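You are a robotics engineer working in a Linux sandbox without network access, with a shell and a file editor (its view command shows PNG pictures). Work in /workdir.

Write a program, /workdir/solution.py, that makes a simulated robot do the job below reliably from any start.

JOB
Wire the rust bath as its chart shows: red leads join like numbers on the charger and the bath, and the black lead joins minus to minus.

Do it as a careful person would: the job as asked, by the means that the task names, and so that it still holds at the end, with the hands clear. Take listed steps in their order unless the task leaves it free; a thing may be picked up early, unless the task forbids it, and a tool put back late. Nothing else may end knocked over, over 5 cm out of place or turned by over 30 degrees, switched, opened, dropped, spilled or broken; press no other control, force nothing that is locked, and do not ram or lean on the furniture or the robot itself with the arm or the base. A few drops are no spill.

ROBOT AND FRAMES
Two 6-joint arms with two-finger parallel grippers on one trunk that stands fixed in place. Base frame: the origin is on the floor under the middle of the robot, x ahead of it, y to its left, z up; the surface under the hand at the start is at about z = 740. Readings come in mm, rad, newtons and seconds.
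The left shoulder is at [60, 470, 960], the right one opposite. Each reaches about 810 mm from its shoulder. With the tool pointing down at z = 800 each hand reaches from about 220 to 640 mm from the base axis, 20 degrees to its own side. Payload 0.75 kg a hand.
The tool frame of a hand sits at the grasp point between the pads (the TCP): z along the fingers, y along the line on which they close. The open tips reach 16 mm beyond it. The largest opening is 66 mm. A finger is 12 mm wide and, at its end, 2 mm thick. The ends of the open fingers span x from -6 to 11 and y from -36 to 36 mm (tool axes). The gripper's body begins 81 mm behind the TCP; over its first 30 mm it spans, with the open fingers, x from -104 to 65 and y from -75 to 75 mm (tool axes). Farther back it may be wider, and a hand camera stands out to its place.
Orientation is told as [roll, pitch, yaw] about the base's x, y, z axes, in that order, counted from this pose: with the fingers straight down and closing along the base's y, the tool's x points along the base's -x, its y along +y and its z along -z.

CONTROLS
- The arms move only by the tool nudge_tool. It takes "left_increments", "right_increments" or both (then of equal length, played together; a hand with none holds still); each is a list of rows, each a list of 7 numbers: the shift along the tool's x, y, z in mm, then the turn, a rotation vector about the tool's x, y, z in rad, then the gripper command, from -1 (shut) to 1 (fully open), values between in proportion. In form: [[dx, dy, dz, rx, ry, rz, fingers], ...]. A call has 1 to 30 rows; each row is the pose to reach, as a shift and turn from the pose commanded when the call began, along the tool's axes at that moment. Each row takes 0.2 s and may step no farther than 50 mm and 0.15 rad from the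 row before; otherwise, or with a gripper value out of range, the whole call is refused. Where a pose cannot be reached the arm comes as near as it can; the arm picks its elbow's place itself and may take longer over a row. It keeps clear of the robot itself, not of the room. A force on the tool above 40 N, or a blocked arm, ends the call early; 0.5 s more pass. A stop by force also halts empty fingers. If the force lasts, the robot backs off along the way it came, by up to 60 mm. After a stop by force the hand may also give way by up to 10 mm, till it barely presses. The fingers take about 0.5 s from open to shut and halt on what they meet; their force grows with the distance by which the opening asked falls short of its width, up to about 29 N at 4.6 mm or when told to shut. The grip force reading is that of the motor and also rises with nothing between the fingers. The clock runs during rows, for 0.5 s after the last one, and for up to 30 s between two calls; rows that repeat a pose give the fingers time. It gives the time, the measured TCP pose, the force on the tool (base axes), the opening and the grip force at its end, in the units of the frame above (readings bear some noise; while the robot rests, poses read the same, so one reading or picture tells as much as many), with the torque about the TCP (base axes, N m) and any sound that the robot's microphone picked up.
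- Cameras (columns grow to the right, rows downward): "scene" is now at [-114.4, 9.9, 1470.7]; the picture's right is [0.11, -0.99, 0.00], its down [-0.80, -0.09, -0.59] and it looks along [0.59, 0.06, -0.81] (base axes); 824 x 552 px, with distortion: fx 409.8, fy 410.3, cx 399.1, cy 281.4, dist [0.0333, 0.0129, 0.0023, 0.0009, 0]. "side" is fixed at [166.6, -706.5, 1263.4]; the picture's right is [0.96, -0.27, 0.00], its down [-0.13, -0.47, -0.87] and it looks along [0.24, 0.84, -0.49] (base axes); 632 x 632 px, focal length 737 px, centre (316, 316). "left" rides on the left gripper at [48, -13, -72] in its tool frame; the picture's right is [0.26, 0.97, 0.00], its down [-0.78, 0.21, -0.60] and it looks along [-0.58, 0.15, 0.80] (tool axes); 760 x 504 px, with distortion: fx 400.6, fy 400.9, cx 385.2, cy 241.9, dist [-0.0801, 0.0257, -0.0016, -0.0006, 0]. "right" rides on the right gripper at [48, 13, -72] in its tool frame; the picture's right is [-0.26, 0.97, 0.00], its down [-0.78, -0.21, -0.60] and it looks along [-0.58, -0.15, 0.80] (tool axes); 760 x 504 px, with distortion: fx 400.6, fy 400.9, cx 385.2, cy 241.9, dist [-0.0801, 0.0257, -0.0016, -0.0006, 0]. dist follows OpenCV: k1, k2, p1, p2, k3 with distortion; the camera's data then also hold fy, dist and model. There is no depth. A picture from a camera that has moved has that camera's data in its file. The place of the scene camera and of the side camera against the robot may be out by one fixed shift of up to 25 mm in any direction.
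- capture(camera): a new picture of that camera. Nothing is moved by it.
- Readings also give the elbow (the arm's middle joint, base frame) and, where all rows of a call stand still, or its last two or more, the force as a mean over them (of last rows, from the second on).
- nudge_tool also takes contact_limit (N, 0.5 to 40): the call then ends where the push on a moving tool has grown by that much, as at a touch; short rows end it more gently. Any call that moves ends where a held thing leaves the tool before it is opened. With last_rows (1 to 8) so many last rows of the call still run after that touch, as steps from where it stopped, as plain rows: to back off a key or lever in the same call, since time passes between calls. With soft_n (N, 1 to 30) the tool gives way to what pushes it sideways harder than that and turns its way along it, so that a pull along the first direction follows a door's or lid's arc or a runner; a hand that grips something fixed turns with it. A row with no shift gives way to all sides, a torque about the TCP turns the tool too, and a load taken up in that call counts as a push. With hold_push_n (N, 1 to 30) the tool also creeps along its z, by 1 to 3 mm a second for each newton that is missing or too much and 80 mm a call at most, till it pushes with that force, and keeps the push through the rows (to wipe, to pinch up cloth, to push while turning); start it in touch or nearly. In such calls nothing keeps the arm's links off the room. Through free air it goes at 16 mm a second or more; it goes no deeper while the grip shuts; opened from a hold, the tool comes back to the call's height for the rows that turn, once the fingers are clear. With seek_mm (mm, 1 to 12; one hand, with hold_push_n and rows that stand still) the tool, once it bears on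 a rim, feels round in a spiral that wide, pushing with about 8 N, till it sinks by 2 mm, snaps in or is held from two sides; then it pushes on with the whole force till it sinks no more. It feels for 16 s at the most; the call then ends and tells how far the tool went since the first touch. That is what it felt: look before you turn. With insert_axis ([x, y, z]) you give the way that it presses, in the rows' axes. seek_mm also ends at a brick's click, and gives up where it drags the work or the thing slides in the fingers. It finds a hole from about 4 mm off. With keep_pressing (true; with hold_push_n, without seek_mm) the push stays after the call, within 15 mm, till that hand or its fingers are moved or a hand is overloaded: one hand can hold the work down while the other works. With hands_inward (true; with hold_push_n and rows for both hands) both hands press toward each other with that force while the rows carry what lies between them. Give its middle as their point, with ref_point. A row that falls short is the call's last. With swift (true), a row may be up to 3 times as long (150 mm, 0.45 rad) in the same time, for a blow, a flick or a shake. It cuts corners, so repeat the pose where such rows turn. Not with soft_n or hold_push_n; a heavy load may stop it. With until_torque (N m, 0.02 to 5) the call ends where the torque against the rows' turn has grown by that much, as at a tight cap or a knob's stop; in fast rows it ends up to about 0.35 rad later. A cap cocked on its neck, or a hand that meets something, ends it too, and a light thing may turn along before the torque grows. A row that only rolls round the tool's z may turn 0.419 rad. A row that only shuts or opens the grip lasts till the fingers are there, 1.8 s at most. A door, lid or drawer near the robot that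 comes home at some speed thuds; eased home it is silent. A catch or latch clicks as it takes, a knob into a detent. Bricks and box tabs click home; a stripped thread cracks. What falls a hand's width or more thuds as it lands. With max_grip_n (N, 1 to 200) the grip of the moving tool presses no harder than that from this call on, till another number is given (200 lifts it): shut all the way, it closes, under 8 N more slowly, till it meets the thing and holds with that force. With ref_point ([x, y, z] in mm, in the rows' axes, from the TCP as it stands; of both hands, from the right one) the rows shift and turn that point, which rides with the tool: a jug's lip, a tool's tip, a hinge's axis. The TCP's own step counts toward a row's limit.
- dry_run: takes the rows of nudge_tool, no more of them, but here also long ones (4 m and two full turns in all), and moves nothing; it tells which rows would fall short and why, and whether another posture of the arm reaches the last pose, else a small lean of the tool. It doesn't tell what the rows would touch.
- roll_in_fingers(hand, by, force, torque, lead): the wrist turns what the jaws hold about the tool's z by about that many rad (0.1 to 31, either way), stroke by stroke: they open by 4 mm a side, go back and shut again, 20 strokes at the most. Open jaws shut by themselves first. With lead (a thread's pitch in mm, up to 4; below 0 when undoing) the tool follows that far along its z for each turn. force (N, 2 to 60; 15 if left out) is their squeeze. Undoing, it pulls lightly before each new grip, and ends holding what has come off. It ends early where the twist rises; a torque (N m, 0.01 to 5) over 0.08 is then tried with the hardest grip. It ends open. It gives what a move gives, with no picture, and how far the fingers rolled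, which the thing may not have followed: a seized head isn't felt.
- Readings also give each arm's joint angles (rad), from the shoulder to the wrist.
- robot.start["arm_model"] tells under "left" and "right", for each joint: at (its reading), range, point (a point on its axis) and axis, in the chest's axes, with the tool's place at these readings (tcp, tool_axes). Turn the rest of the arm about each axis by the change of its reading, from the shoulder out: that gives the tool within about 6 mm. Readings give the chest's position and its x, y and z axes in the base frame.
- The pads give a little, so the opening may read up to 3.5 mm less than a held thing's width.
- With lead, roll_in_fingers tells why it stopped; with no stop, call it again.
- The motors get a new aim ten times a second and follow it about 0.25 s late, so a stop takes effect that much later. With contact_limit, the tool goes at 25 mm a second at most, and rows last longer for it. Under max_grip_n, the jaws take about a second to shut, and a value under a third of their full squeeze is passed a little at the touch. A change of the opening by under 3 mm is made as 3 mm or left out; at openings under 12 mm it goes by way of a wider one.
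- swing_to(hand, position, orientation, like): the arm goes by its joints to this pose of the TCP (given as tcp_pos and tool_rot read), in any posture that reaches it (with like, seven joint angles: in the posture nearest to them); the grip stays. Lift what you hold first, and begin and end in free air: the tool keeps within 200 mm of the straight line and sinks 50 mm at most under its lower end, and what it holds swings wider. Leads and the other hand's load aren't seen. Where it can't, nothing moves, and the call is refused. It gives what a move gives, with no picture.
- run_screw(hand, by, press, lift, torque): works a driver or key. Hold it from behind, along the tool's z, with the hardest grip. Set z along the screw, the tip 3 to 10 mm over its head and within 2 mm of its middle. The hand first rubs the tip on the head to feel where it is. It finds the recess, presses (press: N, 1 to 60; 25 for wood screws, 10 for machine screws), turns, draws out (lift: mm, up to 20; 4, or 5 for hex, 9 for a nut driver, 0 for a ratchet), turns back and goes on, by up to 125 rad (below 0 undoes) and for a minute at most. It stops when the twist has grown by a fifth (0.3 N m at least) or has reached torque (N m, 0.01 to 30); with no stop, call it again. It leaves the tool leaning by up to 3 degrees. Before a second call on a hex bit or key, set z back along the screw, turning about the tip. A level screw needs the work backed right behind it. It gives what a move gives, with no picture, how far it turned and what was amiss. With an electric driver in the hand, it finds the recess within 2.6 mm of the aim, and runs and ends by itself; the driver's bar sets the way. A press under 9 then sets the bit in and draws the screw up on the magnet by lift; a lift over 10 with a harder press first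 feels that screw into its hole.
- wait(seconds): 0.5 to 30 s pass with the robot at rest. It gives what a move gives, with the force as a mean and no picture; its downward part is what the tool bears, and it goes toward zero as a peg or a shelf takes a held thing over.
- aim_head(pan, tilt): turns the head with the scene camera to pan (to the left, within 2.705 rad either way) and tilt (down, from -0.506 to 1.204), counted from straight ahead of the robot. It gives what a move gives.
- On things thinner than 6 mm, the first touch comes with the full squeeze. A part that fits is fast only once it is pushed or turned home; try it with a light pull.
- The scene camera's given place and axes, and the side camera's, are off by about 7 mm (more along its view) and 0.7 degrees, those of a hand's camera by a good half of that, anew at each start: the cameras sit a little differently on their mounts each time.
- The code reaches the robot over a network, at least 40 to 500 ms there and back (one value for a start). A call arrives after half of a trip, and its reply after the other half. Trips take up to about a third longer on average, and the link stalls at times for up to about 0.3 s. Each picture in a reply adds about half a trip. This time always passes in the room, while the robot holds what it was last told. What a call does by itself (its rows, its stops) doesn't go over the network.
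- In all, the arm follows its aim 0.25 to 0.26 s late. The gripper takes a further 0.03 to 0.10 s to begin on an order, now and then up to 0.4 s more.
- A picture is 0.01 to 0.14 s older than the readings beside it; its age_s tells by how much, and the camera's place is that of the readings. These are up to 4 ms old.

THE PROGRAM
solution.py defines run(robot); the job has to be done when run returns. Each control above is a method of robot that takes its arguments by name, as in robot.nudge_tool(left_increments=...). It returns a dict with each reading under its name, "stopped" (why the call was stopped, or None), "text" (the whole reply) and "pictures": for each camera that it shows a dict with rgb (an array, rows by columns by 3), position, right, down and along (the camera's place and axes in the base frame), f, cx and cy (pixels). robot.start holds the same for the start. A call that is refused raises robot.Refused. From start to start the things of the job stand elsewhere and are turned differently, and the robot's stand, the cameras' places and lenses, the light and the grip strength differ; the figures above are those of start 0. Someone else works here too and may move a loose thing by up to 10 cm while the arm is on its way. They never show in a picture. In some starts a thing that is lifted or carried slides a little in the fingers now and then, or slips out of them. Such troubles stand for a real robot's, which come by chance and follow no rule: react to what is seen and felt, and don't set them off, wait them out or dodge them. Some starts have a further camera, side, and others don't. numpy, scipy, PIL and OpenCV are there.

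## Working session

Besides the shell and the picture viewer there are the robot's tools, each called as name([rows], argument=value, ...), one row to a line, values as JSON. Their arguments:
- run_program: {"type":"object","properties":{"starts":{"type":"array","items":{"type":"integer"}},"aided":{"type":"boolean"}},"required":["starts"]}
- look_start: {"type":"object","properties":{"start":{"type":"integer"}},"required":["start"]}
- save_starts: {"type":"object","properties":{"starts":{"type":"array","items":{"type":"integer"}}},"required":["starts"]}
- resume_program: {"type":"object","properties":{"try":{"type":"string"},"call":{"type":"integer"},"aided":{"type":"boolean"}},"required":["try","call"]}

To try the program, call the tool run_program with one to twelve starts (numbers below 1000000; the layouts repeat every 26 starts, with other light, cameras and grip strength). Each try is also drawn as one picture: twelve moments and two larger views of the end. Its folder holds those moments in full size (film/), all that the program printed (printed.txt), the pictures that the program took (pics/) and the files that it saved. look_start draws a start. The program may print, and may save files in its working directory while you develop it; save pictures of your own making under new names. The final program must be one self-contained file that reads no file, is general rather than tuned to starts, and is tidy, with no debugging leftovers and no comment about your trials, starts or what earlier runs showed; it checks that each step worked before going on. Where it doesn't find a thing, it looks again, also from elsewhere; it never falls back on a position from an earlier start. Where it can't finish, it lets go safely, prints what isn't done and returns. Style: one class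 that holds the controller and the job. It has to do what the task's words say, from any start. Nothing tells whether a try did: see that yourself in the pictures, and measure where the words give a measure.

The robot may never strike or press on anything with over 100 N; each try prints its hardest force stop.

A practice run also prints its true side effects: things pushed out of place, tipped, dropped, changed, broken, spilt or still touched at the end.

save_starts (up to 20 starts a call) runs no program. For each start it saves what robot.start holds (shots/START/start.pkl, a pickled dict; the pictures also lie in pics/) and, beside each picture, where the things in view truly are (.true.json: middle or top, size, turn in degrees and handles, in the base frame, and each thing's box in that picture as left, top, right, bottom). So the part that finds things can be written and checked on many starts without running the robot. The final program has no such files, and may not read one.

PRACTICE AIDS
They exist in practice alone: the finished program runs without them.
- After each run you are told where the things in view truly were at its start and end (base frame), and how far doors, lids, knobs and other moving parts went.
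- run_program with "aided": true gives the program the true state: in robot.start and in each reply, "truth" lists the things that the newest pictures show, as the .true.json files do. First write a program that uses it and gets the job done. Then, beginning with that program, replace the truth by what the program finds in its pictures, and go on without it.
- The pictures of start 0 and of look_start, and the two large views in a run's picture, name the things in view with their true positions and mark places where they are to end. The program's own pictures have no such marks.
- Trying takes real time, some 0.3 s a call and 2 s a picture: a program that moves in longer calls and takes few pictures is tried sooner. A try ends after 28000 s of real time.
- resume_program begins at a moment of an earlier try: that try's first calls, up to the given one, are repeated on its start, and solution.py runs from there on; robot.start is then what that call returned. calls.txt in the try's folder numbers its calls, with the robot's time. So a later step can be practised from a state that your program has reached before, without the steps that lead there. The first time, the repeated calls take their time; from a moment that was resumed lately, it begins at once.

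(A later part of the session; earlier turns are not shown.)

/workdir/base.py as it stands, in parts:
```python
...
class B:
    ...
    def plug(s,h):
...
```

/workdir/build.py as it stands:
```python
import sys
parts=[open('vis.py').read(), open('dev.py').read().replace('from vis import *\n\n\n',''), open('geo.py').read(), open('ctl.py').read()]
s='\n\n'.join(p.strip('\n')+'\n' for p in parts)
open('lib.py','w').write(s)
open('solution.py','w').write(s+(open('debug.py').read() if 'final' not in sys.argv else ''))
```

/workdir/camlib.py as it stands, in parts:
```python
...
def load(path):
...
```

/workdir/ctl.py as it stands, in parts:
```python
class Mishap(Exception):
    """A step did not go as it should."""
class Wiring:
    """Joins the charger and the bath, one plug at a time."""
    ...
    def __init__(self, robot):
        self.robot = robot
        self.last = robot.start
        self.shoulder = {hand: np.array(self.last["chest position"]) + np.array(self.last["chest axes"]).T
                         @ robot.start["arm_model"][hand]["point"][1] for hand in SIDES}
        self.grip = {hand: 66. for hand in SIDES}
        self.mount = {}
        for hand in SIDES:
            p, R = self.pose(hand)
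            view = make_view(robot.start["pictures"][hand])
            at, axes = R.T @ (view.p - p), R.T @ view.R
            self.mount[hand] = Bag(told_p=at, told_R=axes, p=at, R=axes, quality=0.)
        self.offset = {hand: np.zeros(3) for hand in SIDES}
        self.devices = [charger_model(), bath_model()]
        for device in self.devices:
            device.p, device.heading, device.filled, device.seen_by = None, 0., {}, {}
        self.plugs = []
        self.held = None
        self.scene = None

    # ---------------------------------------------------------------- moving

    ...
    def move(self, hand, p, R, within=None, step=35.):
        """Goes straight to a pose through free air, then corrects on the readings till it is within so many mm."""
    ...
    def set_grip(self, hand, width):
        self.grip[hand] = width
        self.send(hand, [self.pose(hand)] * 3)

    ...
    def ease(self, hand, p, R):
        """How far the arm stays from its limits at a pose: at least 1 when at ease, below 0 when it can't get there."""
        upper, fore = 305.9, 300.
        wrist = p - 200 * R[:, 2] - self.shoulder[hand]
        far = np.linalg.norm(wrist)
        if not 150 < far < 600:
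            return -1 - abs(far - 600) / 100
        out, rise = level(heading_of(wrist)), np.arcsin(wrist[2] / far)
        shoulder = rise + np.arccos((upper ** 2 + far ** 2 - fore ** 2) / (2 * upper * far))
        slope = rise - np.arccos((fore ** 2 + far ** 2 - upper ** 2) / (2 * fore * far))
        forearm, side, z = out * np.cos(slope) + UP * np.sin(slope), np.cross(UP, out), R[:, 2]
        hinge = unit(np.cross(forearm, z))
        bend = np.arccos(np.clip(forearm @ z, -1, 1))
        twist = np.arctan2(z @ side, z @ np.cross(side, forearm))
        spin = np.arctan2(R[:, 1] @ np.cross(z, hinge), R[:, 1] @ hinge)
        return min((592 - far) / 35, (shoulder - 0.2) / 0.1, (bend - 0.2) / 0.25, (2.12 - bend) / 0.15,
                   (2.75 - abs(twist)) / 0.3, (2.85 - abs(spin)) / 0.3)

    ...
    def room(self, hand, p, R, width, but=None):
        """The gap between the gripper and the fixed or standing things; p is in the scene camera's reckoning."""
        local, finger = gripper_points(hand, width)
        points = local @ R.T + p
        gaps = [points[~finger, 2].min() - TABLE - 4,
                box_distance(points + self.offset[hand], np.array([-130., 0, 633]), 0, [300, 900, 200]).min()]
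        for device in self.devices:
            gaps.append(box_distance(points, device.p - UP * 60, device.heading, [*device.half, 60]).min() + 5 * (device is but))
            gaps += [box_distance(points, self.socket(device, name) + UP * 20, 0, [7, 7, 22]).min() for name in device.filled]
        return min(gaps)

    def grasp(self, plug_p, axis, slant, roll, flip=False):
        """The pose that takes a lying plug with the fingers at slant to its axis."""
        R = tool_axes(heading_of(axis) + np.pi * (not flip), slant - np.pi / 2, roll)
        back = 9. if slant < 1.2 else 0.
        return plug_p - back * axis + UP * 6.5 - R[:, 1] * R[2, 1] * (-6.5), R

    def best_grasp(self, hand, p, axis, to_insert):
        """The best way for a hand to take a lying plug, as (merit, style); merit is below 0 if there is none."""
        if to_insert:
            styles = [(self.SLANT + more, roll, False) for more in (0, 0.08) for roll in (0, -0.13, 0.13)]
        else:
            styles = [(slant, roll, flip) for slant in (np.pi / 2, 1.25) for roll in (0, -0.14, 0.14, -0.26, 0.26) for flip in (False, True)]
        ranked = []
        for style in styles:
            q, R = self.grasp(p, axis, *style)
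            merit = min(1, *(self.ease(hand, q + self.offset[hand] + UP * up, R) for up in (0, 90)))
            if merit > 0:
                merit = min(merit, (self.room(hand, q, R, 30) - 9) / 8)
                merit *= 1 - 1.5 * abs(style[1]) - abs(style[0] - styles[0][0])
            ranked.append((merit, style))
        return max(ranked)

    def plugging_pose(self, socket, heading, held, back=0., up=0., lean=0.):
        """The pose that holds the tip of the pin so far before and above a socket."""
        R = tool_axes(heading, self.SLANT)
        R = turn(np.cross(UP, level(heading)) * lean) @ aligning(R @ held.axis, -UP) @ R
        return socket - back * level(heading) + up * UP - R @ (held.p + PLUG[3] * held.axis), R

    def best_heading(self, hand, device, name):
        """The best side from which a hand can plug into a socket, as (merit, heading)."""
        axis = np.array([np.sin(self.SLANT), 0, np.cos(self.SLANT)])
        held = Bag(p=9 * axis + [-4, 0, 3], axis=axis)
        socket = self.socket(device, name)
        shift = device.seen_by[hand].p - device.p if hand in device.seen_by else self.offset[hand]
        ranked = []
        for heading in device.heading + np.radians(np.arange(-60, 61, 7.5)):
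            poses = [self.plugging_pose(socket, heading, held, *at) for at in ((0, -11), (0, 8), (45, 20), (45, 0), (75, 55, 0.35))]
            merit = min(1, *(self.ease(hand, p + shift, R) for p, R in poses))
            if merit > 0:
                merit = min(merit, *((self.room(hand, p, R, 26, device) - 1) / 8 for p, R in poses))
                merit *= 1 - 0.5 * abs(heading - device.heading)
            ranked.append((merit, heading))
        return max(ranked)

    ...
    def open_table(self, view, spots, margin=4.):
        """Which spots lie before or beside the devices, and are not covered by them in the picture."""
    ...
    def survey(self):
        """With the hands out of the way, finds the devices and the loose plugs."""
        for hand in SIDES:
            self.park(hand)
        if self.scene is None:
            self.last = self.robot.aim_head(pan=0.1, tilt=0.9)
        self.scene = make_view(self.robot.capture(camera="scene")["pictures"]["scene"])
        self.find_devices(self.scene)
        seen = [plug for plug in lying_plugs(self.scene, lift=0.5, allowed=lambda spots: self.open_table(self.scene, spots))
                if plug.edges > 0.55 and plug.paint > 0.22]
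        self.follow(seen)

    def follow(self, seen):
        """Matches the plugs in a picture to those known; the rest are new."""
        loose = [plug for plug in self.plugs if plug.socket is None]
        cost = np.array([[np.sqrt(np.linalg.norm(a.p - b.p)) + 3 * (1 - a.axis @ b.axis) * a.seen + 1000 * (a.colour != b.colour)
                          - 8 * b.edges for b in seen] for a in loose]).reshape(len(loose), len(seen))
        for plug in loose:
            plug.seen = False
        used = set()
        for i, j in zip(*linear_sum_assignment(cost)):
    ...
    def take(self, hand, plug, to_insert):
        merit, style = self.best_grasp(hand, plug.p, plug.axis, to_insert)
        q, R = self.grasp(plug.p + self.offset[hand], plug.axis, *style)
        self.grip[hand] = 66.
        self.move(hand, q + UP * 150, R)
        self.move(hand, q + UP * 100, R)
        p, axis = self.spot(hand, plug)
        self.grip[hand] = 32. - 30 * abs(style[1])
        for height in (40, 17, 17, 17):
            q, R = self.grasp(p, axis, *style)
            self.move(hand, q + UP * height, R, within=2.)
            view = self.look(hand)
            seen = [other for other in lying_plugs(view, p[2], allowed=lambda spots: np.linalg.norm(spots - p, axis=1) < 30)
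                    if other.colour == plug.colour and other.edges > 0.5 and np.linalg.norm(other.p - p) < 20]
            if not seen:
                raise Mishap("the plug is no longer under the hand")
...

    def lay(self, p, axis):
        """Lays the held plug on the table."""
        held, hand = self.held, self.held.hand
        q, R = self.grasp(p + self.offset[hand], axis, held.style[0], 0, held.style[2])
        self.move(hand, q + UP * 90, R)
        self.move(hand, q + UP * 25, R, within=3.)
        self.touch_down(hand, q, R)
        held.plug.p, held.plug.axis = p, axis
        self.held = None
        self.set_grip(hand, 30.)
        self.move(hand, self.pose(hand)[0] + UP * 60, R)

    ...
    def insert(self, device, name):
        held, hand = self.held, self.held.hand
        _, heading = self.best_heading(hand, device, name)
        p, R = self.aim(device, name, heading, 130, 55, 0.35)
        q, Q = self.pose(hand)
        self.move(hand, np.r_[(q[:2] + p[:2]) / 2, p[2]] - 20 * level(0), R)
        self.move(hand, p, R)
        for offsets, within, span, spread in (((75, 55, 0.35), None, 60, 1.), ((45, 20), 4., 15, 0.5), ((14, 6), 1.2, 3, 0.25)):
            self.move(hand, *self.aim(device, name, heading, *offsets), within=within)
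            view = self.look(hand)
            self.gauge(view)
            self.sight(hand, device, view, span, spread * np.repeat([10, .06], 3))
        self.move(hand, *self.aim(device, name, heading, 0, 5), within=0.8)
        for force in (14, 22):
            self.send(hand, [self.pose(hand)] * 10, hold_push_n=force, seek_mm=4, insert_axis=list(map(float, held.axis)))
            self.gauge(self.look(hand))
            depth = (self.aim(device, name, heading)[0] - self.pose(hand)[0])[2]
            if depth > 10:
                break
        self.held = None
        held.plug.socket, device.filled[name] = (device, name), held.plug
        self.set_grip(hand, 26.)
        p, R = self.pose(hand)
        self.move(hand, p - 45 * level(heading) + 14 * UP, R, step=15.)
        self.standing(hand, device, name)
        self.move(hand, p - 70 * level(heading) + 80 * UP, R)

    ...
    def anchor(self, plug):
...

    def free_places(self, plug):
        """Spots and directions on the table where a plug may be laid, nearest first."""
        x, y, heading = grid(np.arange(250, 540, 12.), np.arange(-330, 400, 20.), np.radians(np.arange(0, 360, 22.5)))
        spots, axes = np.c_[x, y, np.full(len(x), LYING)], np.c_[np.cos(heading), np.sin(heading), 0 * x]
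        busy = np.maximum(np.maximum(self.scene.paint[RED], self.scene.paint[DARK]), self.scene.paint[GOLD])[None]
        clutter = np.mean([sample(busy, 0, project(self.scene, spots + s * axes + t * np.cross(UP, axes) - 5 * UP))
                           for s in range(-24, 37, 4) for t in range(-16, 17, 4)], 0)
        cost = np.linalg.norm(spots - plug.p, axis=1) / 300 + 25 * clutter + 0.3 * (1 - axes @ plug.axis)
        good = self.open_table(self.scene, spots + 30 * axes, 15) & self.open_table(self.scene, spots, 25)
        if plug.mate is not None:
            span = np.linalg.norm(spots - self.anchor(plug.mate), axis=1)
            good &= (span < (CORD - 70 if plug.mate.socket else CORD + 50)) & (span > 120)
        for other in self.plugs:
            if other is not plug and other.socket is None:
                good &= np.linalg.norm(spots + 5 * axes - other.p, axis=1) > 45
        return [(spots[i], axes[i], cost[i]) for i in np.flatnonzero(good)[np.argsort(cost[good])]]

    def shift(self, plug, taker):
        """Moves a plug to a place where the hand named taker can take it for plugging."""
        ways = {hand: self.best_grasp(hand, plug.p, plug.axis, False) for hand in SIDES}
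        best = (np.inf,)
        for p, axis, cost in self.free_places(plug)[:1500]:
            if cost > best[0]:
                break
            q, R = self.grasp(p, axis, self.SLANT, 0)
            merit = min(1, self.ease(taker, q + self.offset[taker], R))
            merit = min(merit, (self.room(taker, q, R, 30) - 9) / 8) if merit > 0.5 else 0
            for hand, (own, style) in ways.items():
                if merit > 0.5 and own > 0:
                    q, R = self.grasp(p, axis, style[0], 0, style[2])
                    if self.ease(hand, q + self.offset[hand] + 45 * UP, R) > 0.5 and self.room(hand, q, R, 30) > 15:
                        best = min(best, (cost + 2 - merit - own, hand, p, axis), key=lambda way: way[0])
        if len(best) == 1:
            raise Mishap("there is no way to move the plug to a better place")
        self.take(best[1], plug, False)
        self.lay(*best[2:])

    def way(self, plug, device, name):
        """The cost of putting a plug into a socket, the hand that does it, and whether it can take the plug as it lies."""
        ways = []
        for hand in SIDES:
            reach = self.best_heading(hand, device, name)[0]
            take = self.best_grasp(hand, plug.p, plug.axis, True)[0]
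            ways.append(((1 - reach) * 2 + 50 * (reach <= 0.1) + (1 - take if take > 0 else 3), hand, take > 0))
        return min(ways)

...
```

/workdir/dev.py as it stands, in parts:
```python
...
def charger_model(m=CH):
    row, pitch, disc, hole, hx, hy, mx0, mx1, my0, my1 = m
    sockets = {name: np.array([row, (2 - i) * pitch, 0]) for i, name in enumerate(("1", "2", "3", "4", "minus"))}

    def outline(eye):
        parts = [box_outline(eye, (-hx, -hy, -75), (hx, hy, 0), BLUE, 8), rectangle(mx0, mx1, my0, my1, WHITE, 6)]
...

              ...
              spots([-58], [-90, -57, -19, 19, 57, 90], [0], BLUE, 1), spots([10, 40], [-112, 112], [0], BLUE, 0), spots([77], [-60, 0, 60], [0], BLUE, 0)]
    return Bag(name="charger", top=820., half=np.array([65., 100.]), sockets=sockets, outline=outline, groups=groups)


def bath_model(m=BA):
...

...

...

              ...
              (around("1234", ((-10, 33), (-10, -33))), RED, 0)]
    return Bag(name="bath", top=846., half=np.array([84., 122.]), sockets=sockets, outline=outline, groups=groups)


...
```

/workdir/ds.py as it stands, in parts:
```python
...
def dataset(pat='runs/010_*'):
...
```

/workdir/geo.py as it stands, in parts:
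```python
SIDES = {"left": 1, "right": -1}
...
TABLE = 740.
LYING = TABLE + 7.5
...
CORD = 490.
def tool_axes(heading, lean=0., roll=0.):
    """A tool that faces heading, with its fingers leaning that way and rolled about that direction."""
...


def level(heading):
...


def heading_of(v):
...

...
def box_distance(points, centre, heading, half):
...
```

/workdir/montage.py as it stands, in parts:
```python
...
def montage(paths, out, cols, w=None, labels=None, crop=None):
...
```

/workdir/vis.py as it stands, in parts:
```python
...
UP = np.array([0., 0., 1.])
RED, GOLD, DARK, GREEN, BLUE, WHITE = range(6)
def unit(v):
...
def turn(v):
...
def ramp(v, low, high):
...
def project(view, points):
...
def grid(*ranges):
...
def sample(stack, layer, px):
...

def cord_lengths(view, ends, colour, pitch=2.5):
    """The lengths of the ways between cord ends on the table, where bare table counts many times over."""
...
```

```bash
cd /workdir
python3 - <<'E'
s=open('/workdir/dev.py').read()
s=s.replace("half=np.array([65., 100.]), sockets","half=np.array([65., 100.]), solids=[(0, 65, 100, 820)], sockets")
s=s.replace("half=np.array([84., 122.]), sockets","half=np.array([84., 122.]), solids=[(0, 84, 122, 822), (-5, 71, 104, 846)], sockets")
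open('/workdir/dev.py','w').write(s)
s=open('/workdir/ctl.py').read()
s=s.replace("""            gaps.append(box_distance(points, device.p - UP * 60, device.heading, [*device.half, 60]).min() + 5 * (device is but))
""","""            for x, deep, wide, top in device.solids:
                centre = device.p + x * level(device.heading) + (top - 100 - device.top) * UP
                gaps.append(box_distance(points, centre, device.heading, [deep, wide, 100]).min() + 5 * (device is but))
""")
s=s.replace("""[300, 900, 200]).min()]""","""[300, 900, 200]).min() - 5]""")
s=s.replace("points[~finger, 2].min() - TABLE - 4,","points[~finger, 2].min() - TABLE - 9,")
a=s.index("    def grasp("); b=s.index("    def plugging_pose")
s=s[:a]+'''    def grasp(self, p, axis, slant, roll, flip=False):
        """The pose and the opening that take a lying plug, with the fingers at slant to its axis and their tips on the table."""
        R = tool_axes(heading_of(axis) + np.pi * (not flip), slant - np.pi / 2, roll)
        width = 31 - 22 * abs(roll)
        low = -np.min(np.stack(grid((-1.6, 8.3), (-width / 2 - 2, width / 2 + 2), [15]), 1) @ R[2])
        rise = unit(UP - R[:, 1] * R[2, 1])
        return p - axis * (9 if slant < 1.1 else 0) + rise * (low - 7.5) / rise[2], R, width

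    def grasp_merit(self, hand, p, axis, style):
        q, R, width = self.grasp(p, axis, *style)
        merit = min(1, *(self.ease(hand, q + self.offset[hand] + UP * up, R) for up in (0, 90)))
        return min(merit, (self.room(hand, q, R, width) - 4) / 10) if merit > 0 else merit

    def best_grasp(self, hand, p, axis, to_insert):
        """The best way for a hand to take a lying plug, as (merit, style); merit is below 0 if there is none."""
        if to_insert:
            styles = [(self.SLANT + more, roll, False) for more in (0, 0.08) for roll in (0, -0.13, 0.13)]
        else:
            styles = [(slant, roll, flip) for slant in (np.pi / 2, 1.25) for roll in (0, -0.13, 0.13, -0.24, 0.24, -0.33, 0.33)
                      for flip in (False, True)]
        return max((self.grasp_merit(hand, p, axis, style) * (1 - 1.8 * abs(style[1]) - 0.8 * abs(style[0] - styles[0][0])), style)
                   for style in styles)

'''+s[b:]
s=s.replace("(592 - far) / 35","(598 - far) / 40").replace("75, 55, 0.35","85, 50, 0.35").replace("130, 55, 0.35","130, 50, 0.35")
s=s.replace("""        q, R = self.grasp(plug.p + self.offset[hand], plug.axis, *style)""","""        q, R, width = self.grasp(plug.p + self.offset[hand], plug.axis, *style)""")
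s=s.replace("self.grip[hand] = 32. - 30 * abs(style[1])","self.grip[hand] = width").replace("q, R = self.grasp(p, axis, *style)\n            self.move","q = self.grasp(p, axis, *style)[0]\n            self.move")
s=s.replace("""            q = self.grasp(p, axis, *style)[0]
            self.move(hand, q + UP * height""","""            q, R, _ = self.grasp(p, axis, *style)
            self.move(hand, q + UP * height""").replace("            q, R = self.grasp(p, axis, *style)\n","            q, R, _ = self.grasp(p, axis, *style)\n")
s=s.replace("q, R = self.grasp(p + self.offset[hand], axis, held.style[0], 0, held.style[2])","q, R, _ = self.grasp(p + self.offset[hand], axis, held.style[0], roll, held.style[2])").replace("def lay(self, p, axis):","def lay(self, p, axis, roll):")
s=s.replace("self.move(hand, q + UP * 150, R)\n        self.move(hand, q + UP * 100, R)","self.move(hand, q + UP * 150 - 30 * level(heading_of(q - self.shoulder[hand])), R)\n        self.move(hand, q + UP * 90, R)")
a=s.index("    def shift("); b=s.index("    def way(")
s=s[:a]+'''    def better_place(self, plug, taker):
        """A hand to move a plug, and a place from which the hand named taker can take it for plugging."""
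        ways = {hand: self.best_grasp(hand, plug.p, plug.axis, False) for hand in SIDES}
        best = (np.inf,)
        for p, axis, cost in self.free_places(plug)[:2500]:
            if cost > best[0]:
                break
            merit = self.grasp_merit(taker, p, axis, (self.SLANT, 0, False))
            for hand, (own, (slant, _, flip)) in ways.items():
                if merit > 0.45 and own > 0 and self.grasp_merit(hand, p, axis, (slant, 0, flip)) > 0.45:
                    best = min(best, (cost + 1 - merit + 1 - own, hand, p, axis), key=lambda way: way[0])
        if len(best) == 1:
            raise Mishap("there is no way to move the plug to a better place")
        return best

    def shift(self, plug, taker):
        _, hand, p, axis = self.better_place(plug, taker)
        self.take(hand, plug, False)
        self.lay(p, axis, 0)

'''+s[b:]
open('/workdir/ctl.py','w').write(s)
E
python3 build.py && cat > t6.py <<'E'
from lib import *
from ds import dataset
from montage import montage
from PIL import Image,ImageDraw
import pickle,time
np.set_printoptions(precision=1,suppress=True,linewidth=200); ims=[]
for e in dataset():
    if e['tag']!='survey': continue
    st=pickle.load(open(f"shots/{e['start']}/start.pkl",'rb'))
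    w=Wiring(Bag(start=st,capture=lambda camera:{'pictures':{'scene':e['pic']}},aim_head=lambda **k:st)); w.park=lambda h:0
    w.survey(); im=Image.fromarray(w.scene.rgb); d=ImageDraw.Draw(im); o=str(e['start'])
    for p in sorted(w.plugs,key=lambda p:-p.p[0])[:4]:
        h='left' if p.axis[1]>0 else 'right'
        o+=' | %s %.1f %.1f'%(h[0],w.best_grasp(h,p.p,p.axis,True)[0],w.best_grasp(h,p.p,p.axis,False)[0])
        if w.best_grasp(h,p.p,p.axis,True)[0]<0:
            t=time.time()
            try:
                c,hh,q,a=w.better_place(p,h); o+=' c%.1f %.1fs'%(c,time.time()-t)
                u=project(w.scene,np.array([p.p,q-24*a,q+14*a,q+30*a])); d.line([*u[0],*u[1]],fill='cyan'); d.line([*u[1],*u[2]],fill='blue',width=5); d.line([*u[2],*u[3]],fill='yellow',width=2)
            except Mishap: o+=' NONE'
    print(o); ims.append(im)
montage(ims,'v/a.png',3,crop=(190,170,640,420),w=600)
E
python3 t6.py
```

```text
15 | l -2.8 1.0 c1.0 0.2s | r -1.8 0.7 c0.9 0.2s | r 0.8 1.0 | l -0.6 1.0 c1.0 0.2s
17 | r -0.0 1.0 c0.2 0.2s | l -1.1 0.4 c1.0 0.7s | l -0.5 0.8 c0.6 0.3s | r 0.8 1.0
20 | r -0.9 0.8 c0.7 0.2s | l -0.9 0.7 c0.6 0.4s | r -0.6 1.0 c0.4 0.2s | l 1.0 1.0
22 | r -2.3 0.4 c1.2 0.5s | l -1.0 0.8 c0.9 0.3s | r -0.7 0.8 c0.8 0.2s | l -0.5 1.0 c0.7 0.2s
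3 | l -1.0 0.7 c0.8 0.2s | r -0.0 0.6 c0.9 0.2s | l -0.7 0.8 c0.7 0.2s | r -0.6 0.9 c0.4 0.2s
6 | l -0.9 0.6 c0.6 0.2s | r -1.0 1.0 c0.4 0.2s | l 1.0 1.0 | r 1.0 1.0
```

View /workdir/v/a.png

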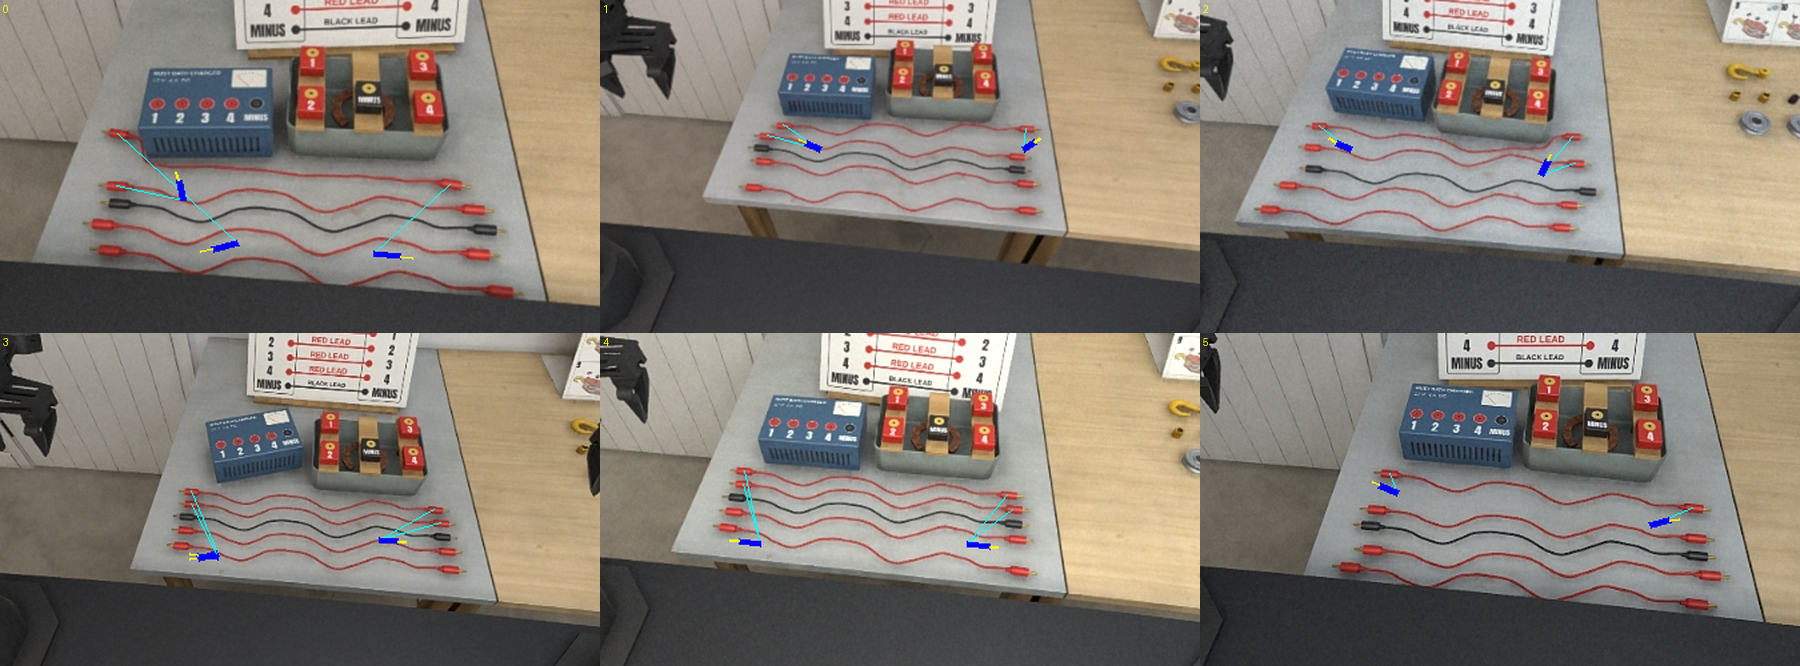

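```bash
cd /workdir && python3 - <<'E'
s=open('/workdir/vis.py').read()
a=s.index('def cord_lengths')
s=s[:a]+'''CELL = 2.5
CELLS = np.stack(np.meshgrid(np.arange(160, 680, CELL), np.arange(-480, 560, CELL), [742.], indexing="ij"), -1)[:, :, 0]


def cell_of(points):
    at = np.round((points[..., :2] - CELLS[0, 0, :2]) / CELL).astype(int)
    return np.clip(at[..., 0], 0, CELLS.shape[0] - 1), np.clip(at[..., 1], 0, CELLS.shape[1] - 1)


def cord_map(view, colour):
    """How much each cell of the table looks like a cord or a plug of this colour, from 0 to 1."""
    tone = sample(view.edge, colour, project(view, CELLS)).astype(np.float32)
    return ramp(cv2.morphologyEx(tone, cv2.MORPH_TOPHAT, np.ones((11, 11), np.uint8)), 12, 40)


def cord_lengths(view, ends, colour):
    """The lengths of the ways between cord ends on the table, where bare table counts many times over."""
    toll = 21 - 20 * cord_map(view, colour)
    index = np.arange(toll.size).reshape(toll.shape)
    links = [(index[:-1], index[1:], 1), (index[:, :-1], index[:, 1:], 1), (index[:-1, :-1], index[1:, 1:], 1.41), (index[:-1, 1:], index[1:, :-1], 1.41)]
    a, b = (np.concatenate([link[i].ravel() for link in links]) for i in (0, 1))
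    steps = np.concatenate([np.full(link[0].size, link[2] * CELL) for link in links])
    graph = coo_matrix((steps * (toll.ravel()[a] + toll.ravel()[b]) / 2, (a, b)), (toll.size, toll.size))
    nodes = index[cell_of(ends)]
    return dijkstra(graph, directed=False, indices=nodes)[:, nodes]
'''
open('/workdir/vis.py','w').write(s)
s=open('/workdir/ctl.py').read()
a=s.index("    def free_places("); b=s.index("    def better_place(")
s=s[:a]+'''    def free_places(self, plug):
        """Spots and directions on the table where a plug may be laid, with their costs, the best first."""
        busy = np.maximum(cord_map(self.scene, RED), cord_map(self.scene, DARK)) > 0.7
        busy &= box_distance(CELLS, plug.p - 4 * plug.axis, heading_of(plug.axis), [40, 16, 99]) > 0
        gap = CELL * cv2.distanceTransform((~busy).astype(np.uint8), cv2.DIST_L2, 5)
        solid = np.min([box_distance(CELLS, device.p, device.heading, [*device.half, 200]) for device in self.devices], 0)
        spots = CELLS[::3, ::3][(self.table & (gap > 5) & (solid > 14))[::3, ::3]] * [1, 1, 0] + LYING * UP
        spots = spots[self.open_table(self.scene, spots, 14)]
        index, heading = grid(np.arange(len(spots)), np.radians(np.arange(0, 360, 12)))
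        spots, axes = spots[index], np.c_[np.cos(heading), np.sin(heading), 0 * heading]
        cost = np.linalg.norm(spots - plug.p, axis=1) / 250 + 0.4 * (1 - axes @ plug.axis)
        for s, t, need in ((-20, 0, 7), (-10, 0, 11), (0, 0, 11), (10, 0, 11), (20, 0, 5), (28, 0, 5), (2, 16, 7), (2, -16, 7)):
            cells = cell_of(spots + s * axes + t * np.cross(UP, axes))
            cost += 0.6 * np.maximum(1 - gap[cells] / need, 0) + 9 * (solid[cells] < need + 2)
        if plug.mate is not None:
            span = np.linalg.norm(spots - 24 * axes - self.anchor(plug.mate), axis=1)
            cost += np.maximum(span - (CORD - 60 if plug.mate.socket else CORD + 20), 0) / (10 if plug.mate.socket else 100)
        return [(spots[i], axes[i], cost[i]) for i in np.argsort(cost)[:6000]]

'''+s[b:]
s=s.replace("self.free_places(plug)[:2500]","self.free_places(plug)").replace("""        self.follow(seen)
""","""        self.follow(seen)
        self.table |= self.spanned()

    def spanned(self):
        \"\"\"The cells between the things that stand and lie on the table.\"\"\"
        points = [device.p + turn(UP * device.heading) @ [0, side * device.half[1], 0] for device in self.devices for side in (1, -1)]
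        points += [plug.p + s * plug.axis for plug in self.plugs if plug.socket is None and plug.seen for s in (-24, 30)]
        hull = cv2.convexHull(np.stack(cell_of(np.array(points))[::-1], 1).astype(np.int32))
        return cv2.fillConvexPoly(np.zeros(self.table.shape, np.uint8), hull, 1).astype(bool)
""").replace("        self.scene = None\n","        self.scene = None\n        self.table = np.zeros(CELLS.shape[:2], bool)\n")
s=s.replace("""        return min(gaps)
""","""        for plug in self.plugs:
            if plug.socket is None and plug.seen and plug is not but and points[:, 2].min() < TABLE + 40:
                gaps.append(box_distance(points, plug.p, heading_of(plug.axis), [14, 6, 6]).min() + 7)
        return min(gaps)
""")
s=s.replace("def grasp_merit(self, hand, p, axis, style):","def grasp_merit(self, hand, plug, p, axis, style):").replace("self.room(hand, q, R, width) - 4","self.room(hand, q, R, width, plug) - 4")
s=s.replace("def best_grasp(self, hand, p, axis, to_insert):","def best_grasp(self, hand, plug, to_insert):").replace("self.grasp_merit(hand, p, axis, style) * (1 - 1.8 * abs(style[1]) - 0.8 * abs(style[0] - styles[0][0])), style)\n                   for","self.grasp_merit(hand, plug, plug.p, plug.axis, style)\n                    * (1 - 1.8 * abs(style[1]) - 0.8 * abs(style[0] - styles[0][0])), style) for")
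s=s.replace("best_grasp(hand, plug.p, plug.axis,","best_grasp(hand, plug,").replace("grasp_merit(taker, p,","grasp_merit(taker, plug, p,").replace("grasp_merit(hand, p, axis, (slant","grasp_merit(hand, plug, p, axis, (slant")
open('/workdir/ctl.py','w').write(s)
E
sed -i 's/best_grasp(h,p.p,p.axis,/best_grasp(h,p,/g' t6.py; python3 build.py && python3 t6.py
```

```text
15 | l -2.8 1.0 c0.8 1.2s | r -1.8 0.7 c0.9 0.9s | r 0.8 0.9 | l -0.6 0.8 c0.7 1.1s
17 | r -0.0 1.0 c0.3 0.3s | l -1.1 0.4 c1.1 1.6s | l -0.5 0.8 c0.6 0.8s | r 0.7 0.9
20 | r -0.9 0.8 c0.7 0.4s | l -0.9 0.7 c0.7 1.2s | r -0.6 1.0 c0.1 0.1s | l 1.0 1.0
22 | r -2.3 0.4 c1.8 1.3s | l -1.0 0.8 c1.2 1.1s | r -0.7 0.8 c0.5 0.2s | l -0.5 0.8 c0.5 0.3s
3 | l -1.0 0.7 c1.2 0.6s | r -0.0 0.6 c0.9 0.7s | l -0.7 0.8 c0.6 0.3s | r -0.6 0.9 c0.5 0.3s
6 | l -0.9 0.6 c0.6 1.5s | r -1.0 1.0 c0.2 0.3s | l 1.0 1.0 | r 1.0 1.0
```

View /workdir/v/a.png

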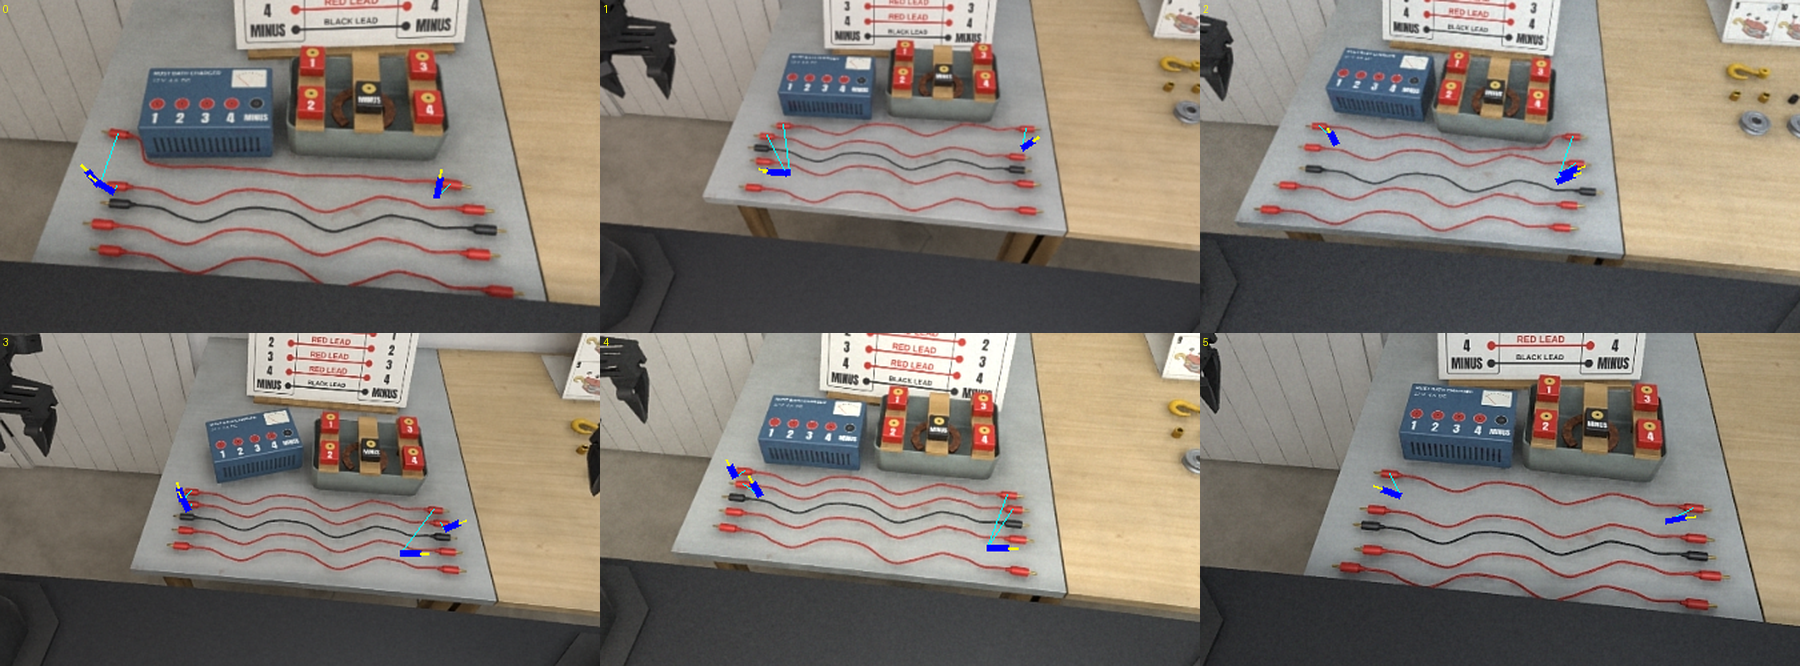

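run_program(starts=[0,6,20], aided=true)

```text
start 0: the program ran to its end; ended at 615 s after 456 calls; force stops 0; side effects: rb lead0 b is still touched; picture: runs/011_start0/film.png
truly, at the start (base frame, mm): red lead middle [229.0, 30.0, 743.0]; red banana plug middle [233.0, 299.0, 747.0], turned 178.0 degrees; red banana plug middle [225.0, -239.0, 747.0], turned 177.0 degrees; red lead middle [272.0, 58.0, 743.0]; red banana plug middle [269.0, 327.0, 747.0], turned 179.0 degrees; red banana plug middle [276.0, -211.0, 747.0], turned 179.0 degrees; red lead middle [352.0, 27.0, 743.0]; red banana plug middle [352.0, 296.0, 747.0], turned -180.0 degrees; red banana plug middle [352.0, -242.0, 747.0], turned 180.0 degrees; red lead middle [417.0, 65.0, 743.0]; red banana plug middle [427.0, 333.0, 747.0], turned 176.0 degrees; red banana plug middle [406.0, -204.0, 747.0], turned 176.0 degrees; black lead middle [319.0, 6.0, 743.0]; black banana plug middle [316.0, 275.0, 747.0], turned 179.0 degrees; black banana plug middle [322.0, -263.0, 747.0], turned 179.0 degrees; grey rust bath middle [516.0, -92.0, 793.0], turned -90.0 degrees
truly, at the end (base frame, mm): red lead middle [395.0, 204.0, 814.0]; red banana plug middle [238.0, 312.0, 748.0], turned -133.0 degrees; red banana plug middle [418.0, 239.0, 902.0], turned -157.0 degrees; red lead middle [508.0, -30.0, 882.0]; red banana plug middle [504.0, 167.0, 833.0], turned 3.0 degrees; red banana plug middle [570.0, -190.0, 867.0], turned 171.0 degrees; red lead middle [476.0, -22.0, 842.0]; red banana plug middle [507.0, 129.0, 831.0], turned 4.0 degrees; red banana plug middle [481.0, -190.0, 858.0], turned -172.0 degrees; red lead middle [483.0, 87.0, 817.0]; red banana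 plug middle [468.0, 225.0, 828.0], turned -93.0 degrees; red banana plug middle [481.0, -18.0, 862.0], turned -176.0 degrees; black lead middle [460.0, -22.0, 847.0]; black banana plug middle [510.0, 91.0, 832.0], turned 2.0 degrees; black banana plug middle [495.0, -105.0, 862.0], turned 147.0 degrees; blue charger middle [521.0, 168.0, 780.0], turned -85.0 degrees
lead 4: the left hand does not see the charger
lead 3: the left hand does not see the charger
lead 1: the left hand does not see the charger
nd, device, view, span, spread * np.repeat([10, .06], 3))
    ~~~~~~~~~~^^^^^^^^^^^^^^^^^^^^^^^^^^^^^^^^^^^^^^^^^^^^^^^^^^^^^^^^^^^^
  File "solution.py", line 795, in sight
    raise Mishap(f"the {hand} hand does not see the {device.name}")
<run_path>.Mishap: the left hand does not see the charger

start 6: the program ran to its end; ended at 521 s after 386 calls; force stops 0; side effects: rb lead1 b is still touched; picture: runs/011_start6/film.png
truly, at the start (base frame, mm): red lead middle [238.0, -7.0, 743.0]; red banana plug middle [240.0, 262.0, 747.0], turned 178.0 degrees; red banana plug middle [236.0, -276.0, 747.0], turned 178.0 degrees; red lead middle [280.0, -34.0, 743.0]; red banana plug middle [274.0, 235.0, 747.0], turned 180.0 degrees; red banana plug middle [286.0, -303.0, 747.0], turned 179.0 degrees; red lead middle [352.0, -23.0, 743.0]; red banana plug middle [352.0, 246.0, 747.0], turned -180.0 degrees; red banana plug middle [352.0, -292.0, 747.0], turned 180.0 degrees; red lead middle [422.0, -28.0, 743.0]; red banana plug middle [431.0, 241.0, 747.0], turned 177.0 degrees; red banana plug middle [413.0, -297.0, 747.0], turned 176.0 degrees; black lead middle [319.0, -20.0, 743.0]; black banana plug middle [319.0, 249.0, 747.0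], turned -180.0 degrees; black banana plug middle [319.0, -289.0, 747.0], turned 180.0 degrees; blue charger middle [533.0, 120.0, 780.0], turned -90.0 degrees
truly, at the end (base frame, mm): red lead middle [238.0, -7.0, 743.0]; red banana plug middle [240.0, 262.0, 747.0], turned 178.0 degrees; red banana plug middle [236.0, -276.0, 747.0], turned 178.0 degrees; red lead middle [538.0, -70.0, 923.0]; red banana plug middle [516.0, 121.0, 835.0], turned 1.0 degrees; red banana plug middle [520.0, -194.0, 925.0], turned 134.0 degrees; red lead middle [489.0, -78.0, 853.0]; red banana plug middle [516.0, 83.0, 831.0], turned -4.0 degrees; red banana plug middle [505.0, -204.0, 857.0], turned 150.0 degrees; red lead middle [467.0, 86.0, 779.0]; red banana plug middle [435.0, 238.0, 748.0], turned 69.0 degrees; red banana plug middle [498.0, -52.0, 854.0], turned 92.0 degrees; black lead middle [521.0, -91.0, 879.0]; black banana plug middle [516.0, 45.0, 831.0], turned -3.0 degrees; black banana plug middle [522.0, -119.0, 864.0], turned 148.0 degrees; grey rust bath middle [543.0, -119.0, 793.0], turned -91.0 degrees
lead 4: the right hand does not see the bath
lead 3: the right hand does not see the bath
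hand, device, view, span, spread * np.repeat([10, .06], 3))
    ~~~~~~~~~~^^^^^^^^^^^^^^^^^^^^^^^^^^^^^^^^^^^^^^^^^^^^^^^^^^^^^^^^^^^^
  File "solution.py", line 795, in sight
    raise Mishap(f"the {hand} hand does not see the {device.name}")
<run_path>.Mishap: the right hand does not see the bath

start 20: the program ran to its end; ended at 641 s after 439 calls; force stops 0; side effects: rb lead1 b is still touched; picture: runs/011_start20/film.png
truly, at the start (base frame, mm): red lead middle [275.0, 155.0, 743.0]; red banana plug middle [269.0, 424.0, 747.0], turned 180.0 degrees; red banana plug middle [281.0, -114.0, 747.0], turned 179.0 degrees; red lead middle [326.0, 141.0, 743.0]; red banana plug middle [323.0, 410.0, 747.0], turned 179.0 degrees; red banana plug middle [329.0, -128.0, 747.0], turned 179.0 degrees; red lead middle [462.0, 123.0, 743.0]; red banana plug middle [472.0, 397.0, 747.0], turned 167.0 degrees; red banana plug middle [494.0, -141.0, 747.0], turned 180.0 degrees; red lead middle [420.0, 124.0, 743.0]; red banana plug middle [416.0, 393.0, 747.0], turned -180.0 degrees; red banana plug middle [425.0, -145.0, 747.0], turned 179.0 degrees; black lead middle [363.0, 105.0, 743.0]; black banana plug middle [365.0, 374.0, 747.0], turned 178.0 degrees; black banana plug middle [362.0, -164.0, 747.0], turned 178.0 degrees; grey rust bath middle [551.0, 28.0, 793.0], turned -93.0 degrees
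truly, at the end (base frame, mm): red lead middle [275.0, 155.0, 743.0]; red banana plug middle [269.0, 424.0, 747.0], turned 180.0 degrees; red banana plug middle [281.0, -114.0, 747.0], turned 179.0 degrees; red lead middle [539.0, 76.0, 916.0]; red banana plug middle [558.0, 274.0, 835.0], turned 4.0 degrees; red banana plug middle [558.0, -118.0, 934.0], turned -143.0 degrees; red lead middle [625.0, 230.0, 872.0]; red banana plug middle [521.0, 117.0, 857.0], turned 61.0 degrees; red banana plug middle [560.0, 312.0, 831.0], turned -149.0 degrees; red lead middle [526.0, 64.0, 872.0]; red banana plug middle [556.0, 236.0, 836.0], turned 2.0 degrees; red banana plug middle [511.0, -55.0, 857.0], turned 127.0 degrees; black lead middle [464.0, 21.0, 805.0]; black banana plug middle [553.0, 198.0, 837.0], turned -25.0 degrees; black banana plug middle [407.0, -209.0, 748.0], turned -157.0 degrees; grey rust bath middle [552.0, 29.0, 793.0], turned -93.0 degrees
lead 4: the right hand does not see the bath
lead minus: the right hand does not see the bath
lead 3: the right hand does not see the bath
hand, device, view, span, spread * np.repeat([10, .06], 3))
    ~~~~~~~~~~^^^^^^^^^^^^^^^^^^^^^^^^^^^^^^^^^^^^^^^^^^^^^^^^^^^^^^^^^^^^
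  File "solution.py", line 795, in sight
    raise Mishap(f"the {hand} hand does not see the {device.name}")
<run_path>.Mishap: the right hand does not see the bath
```

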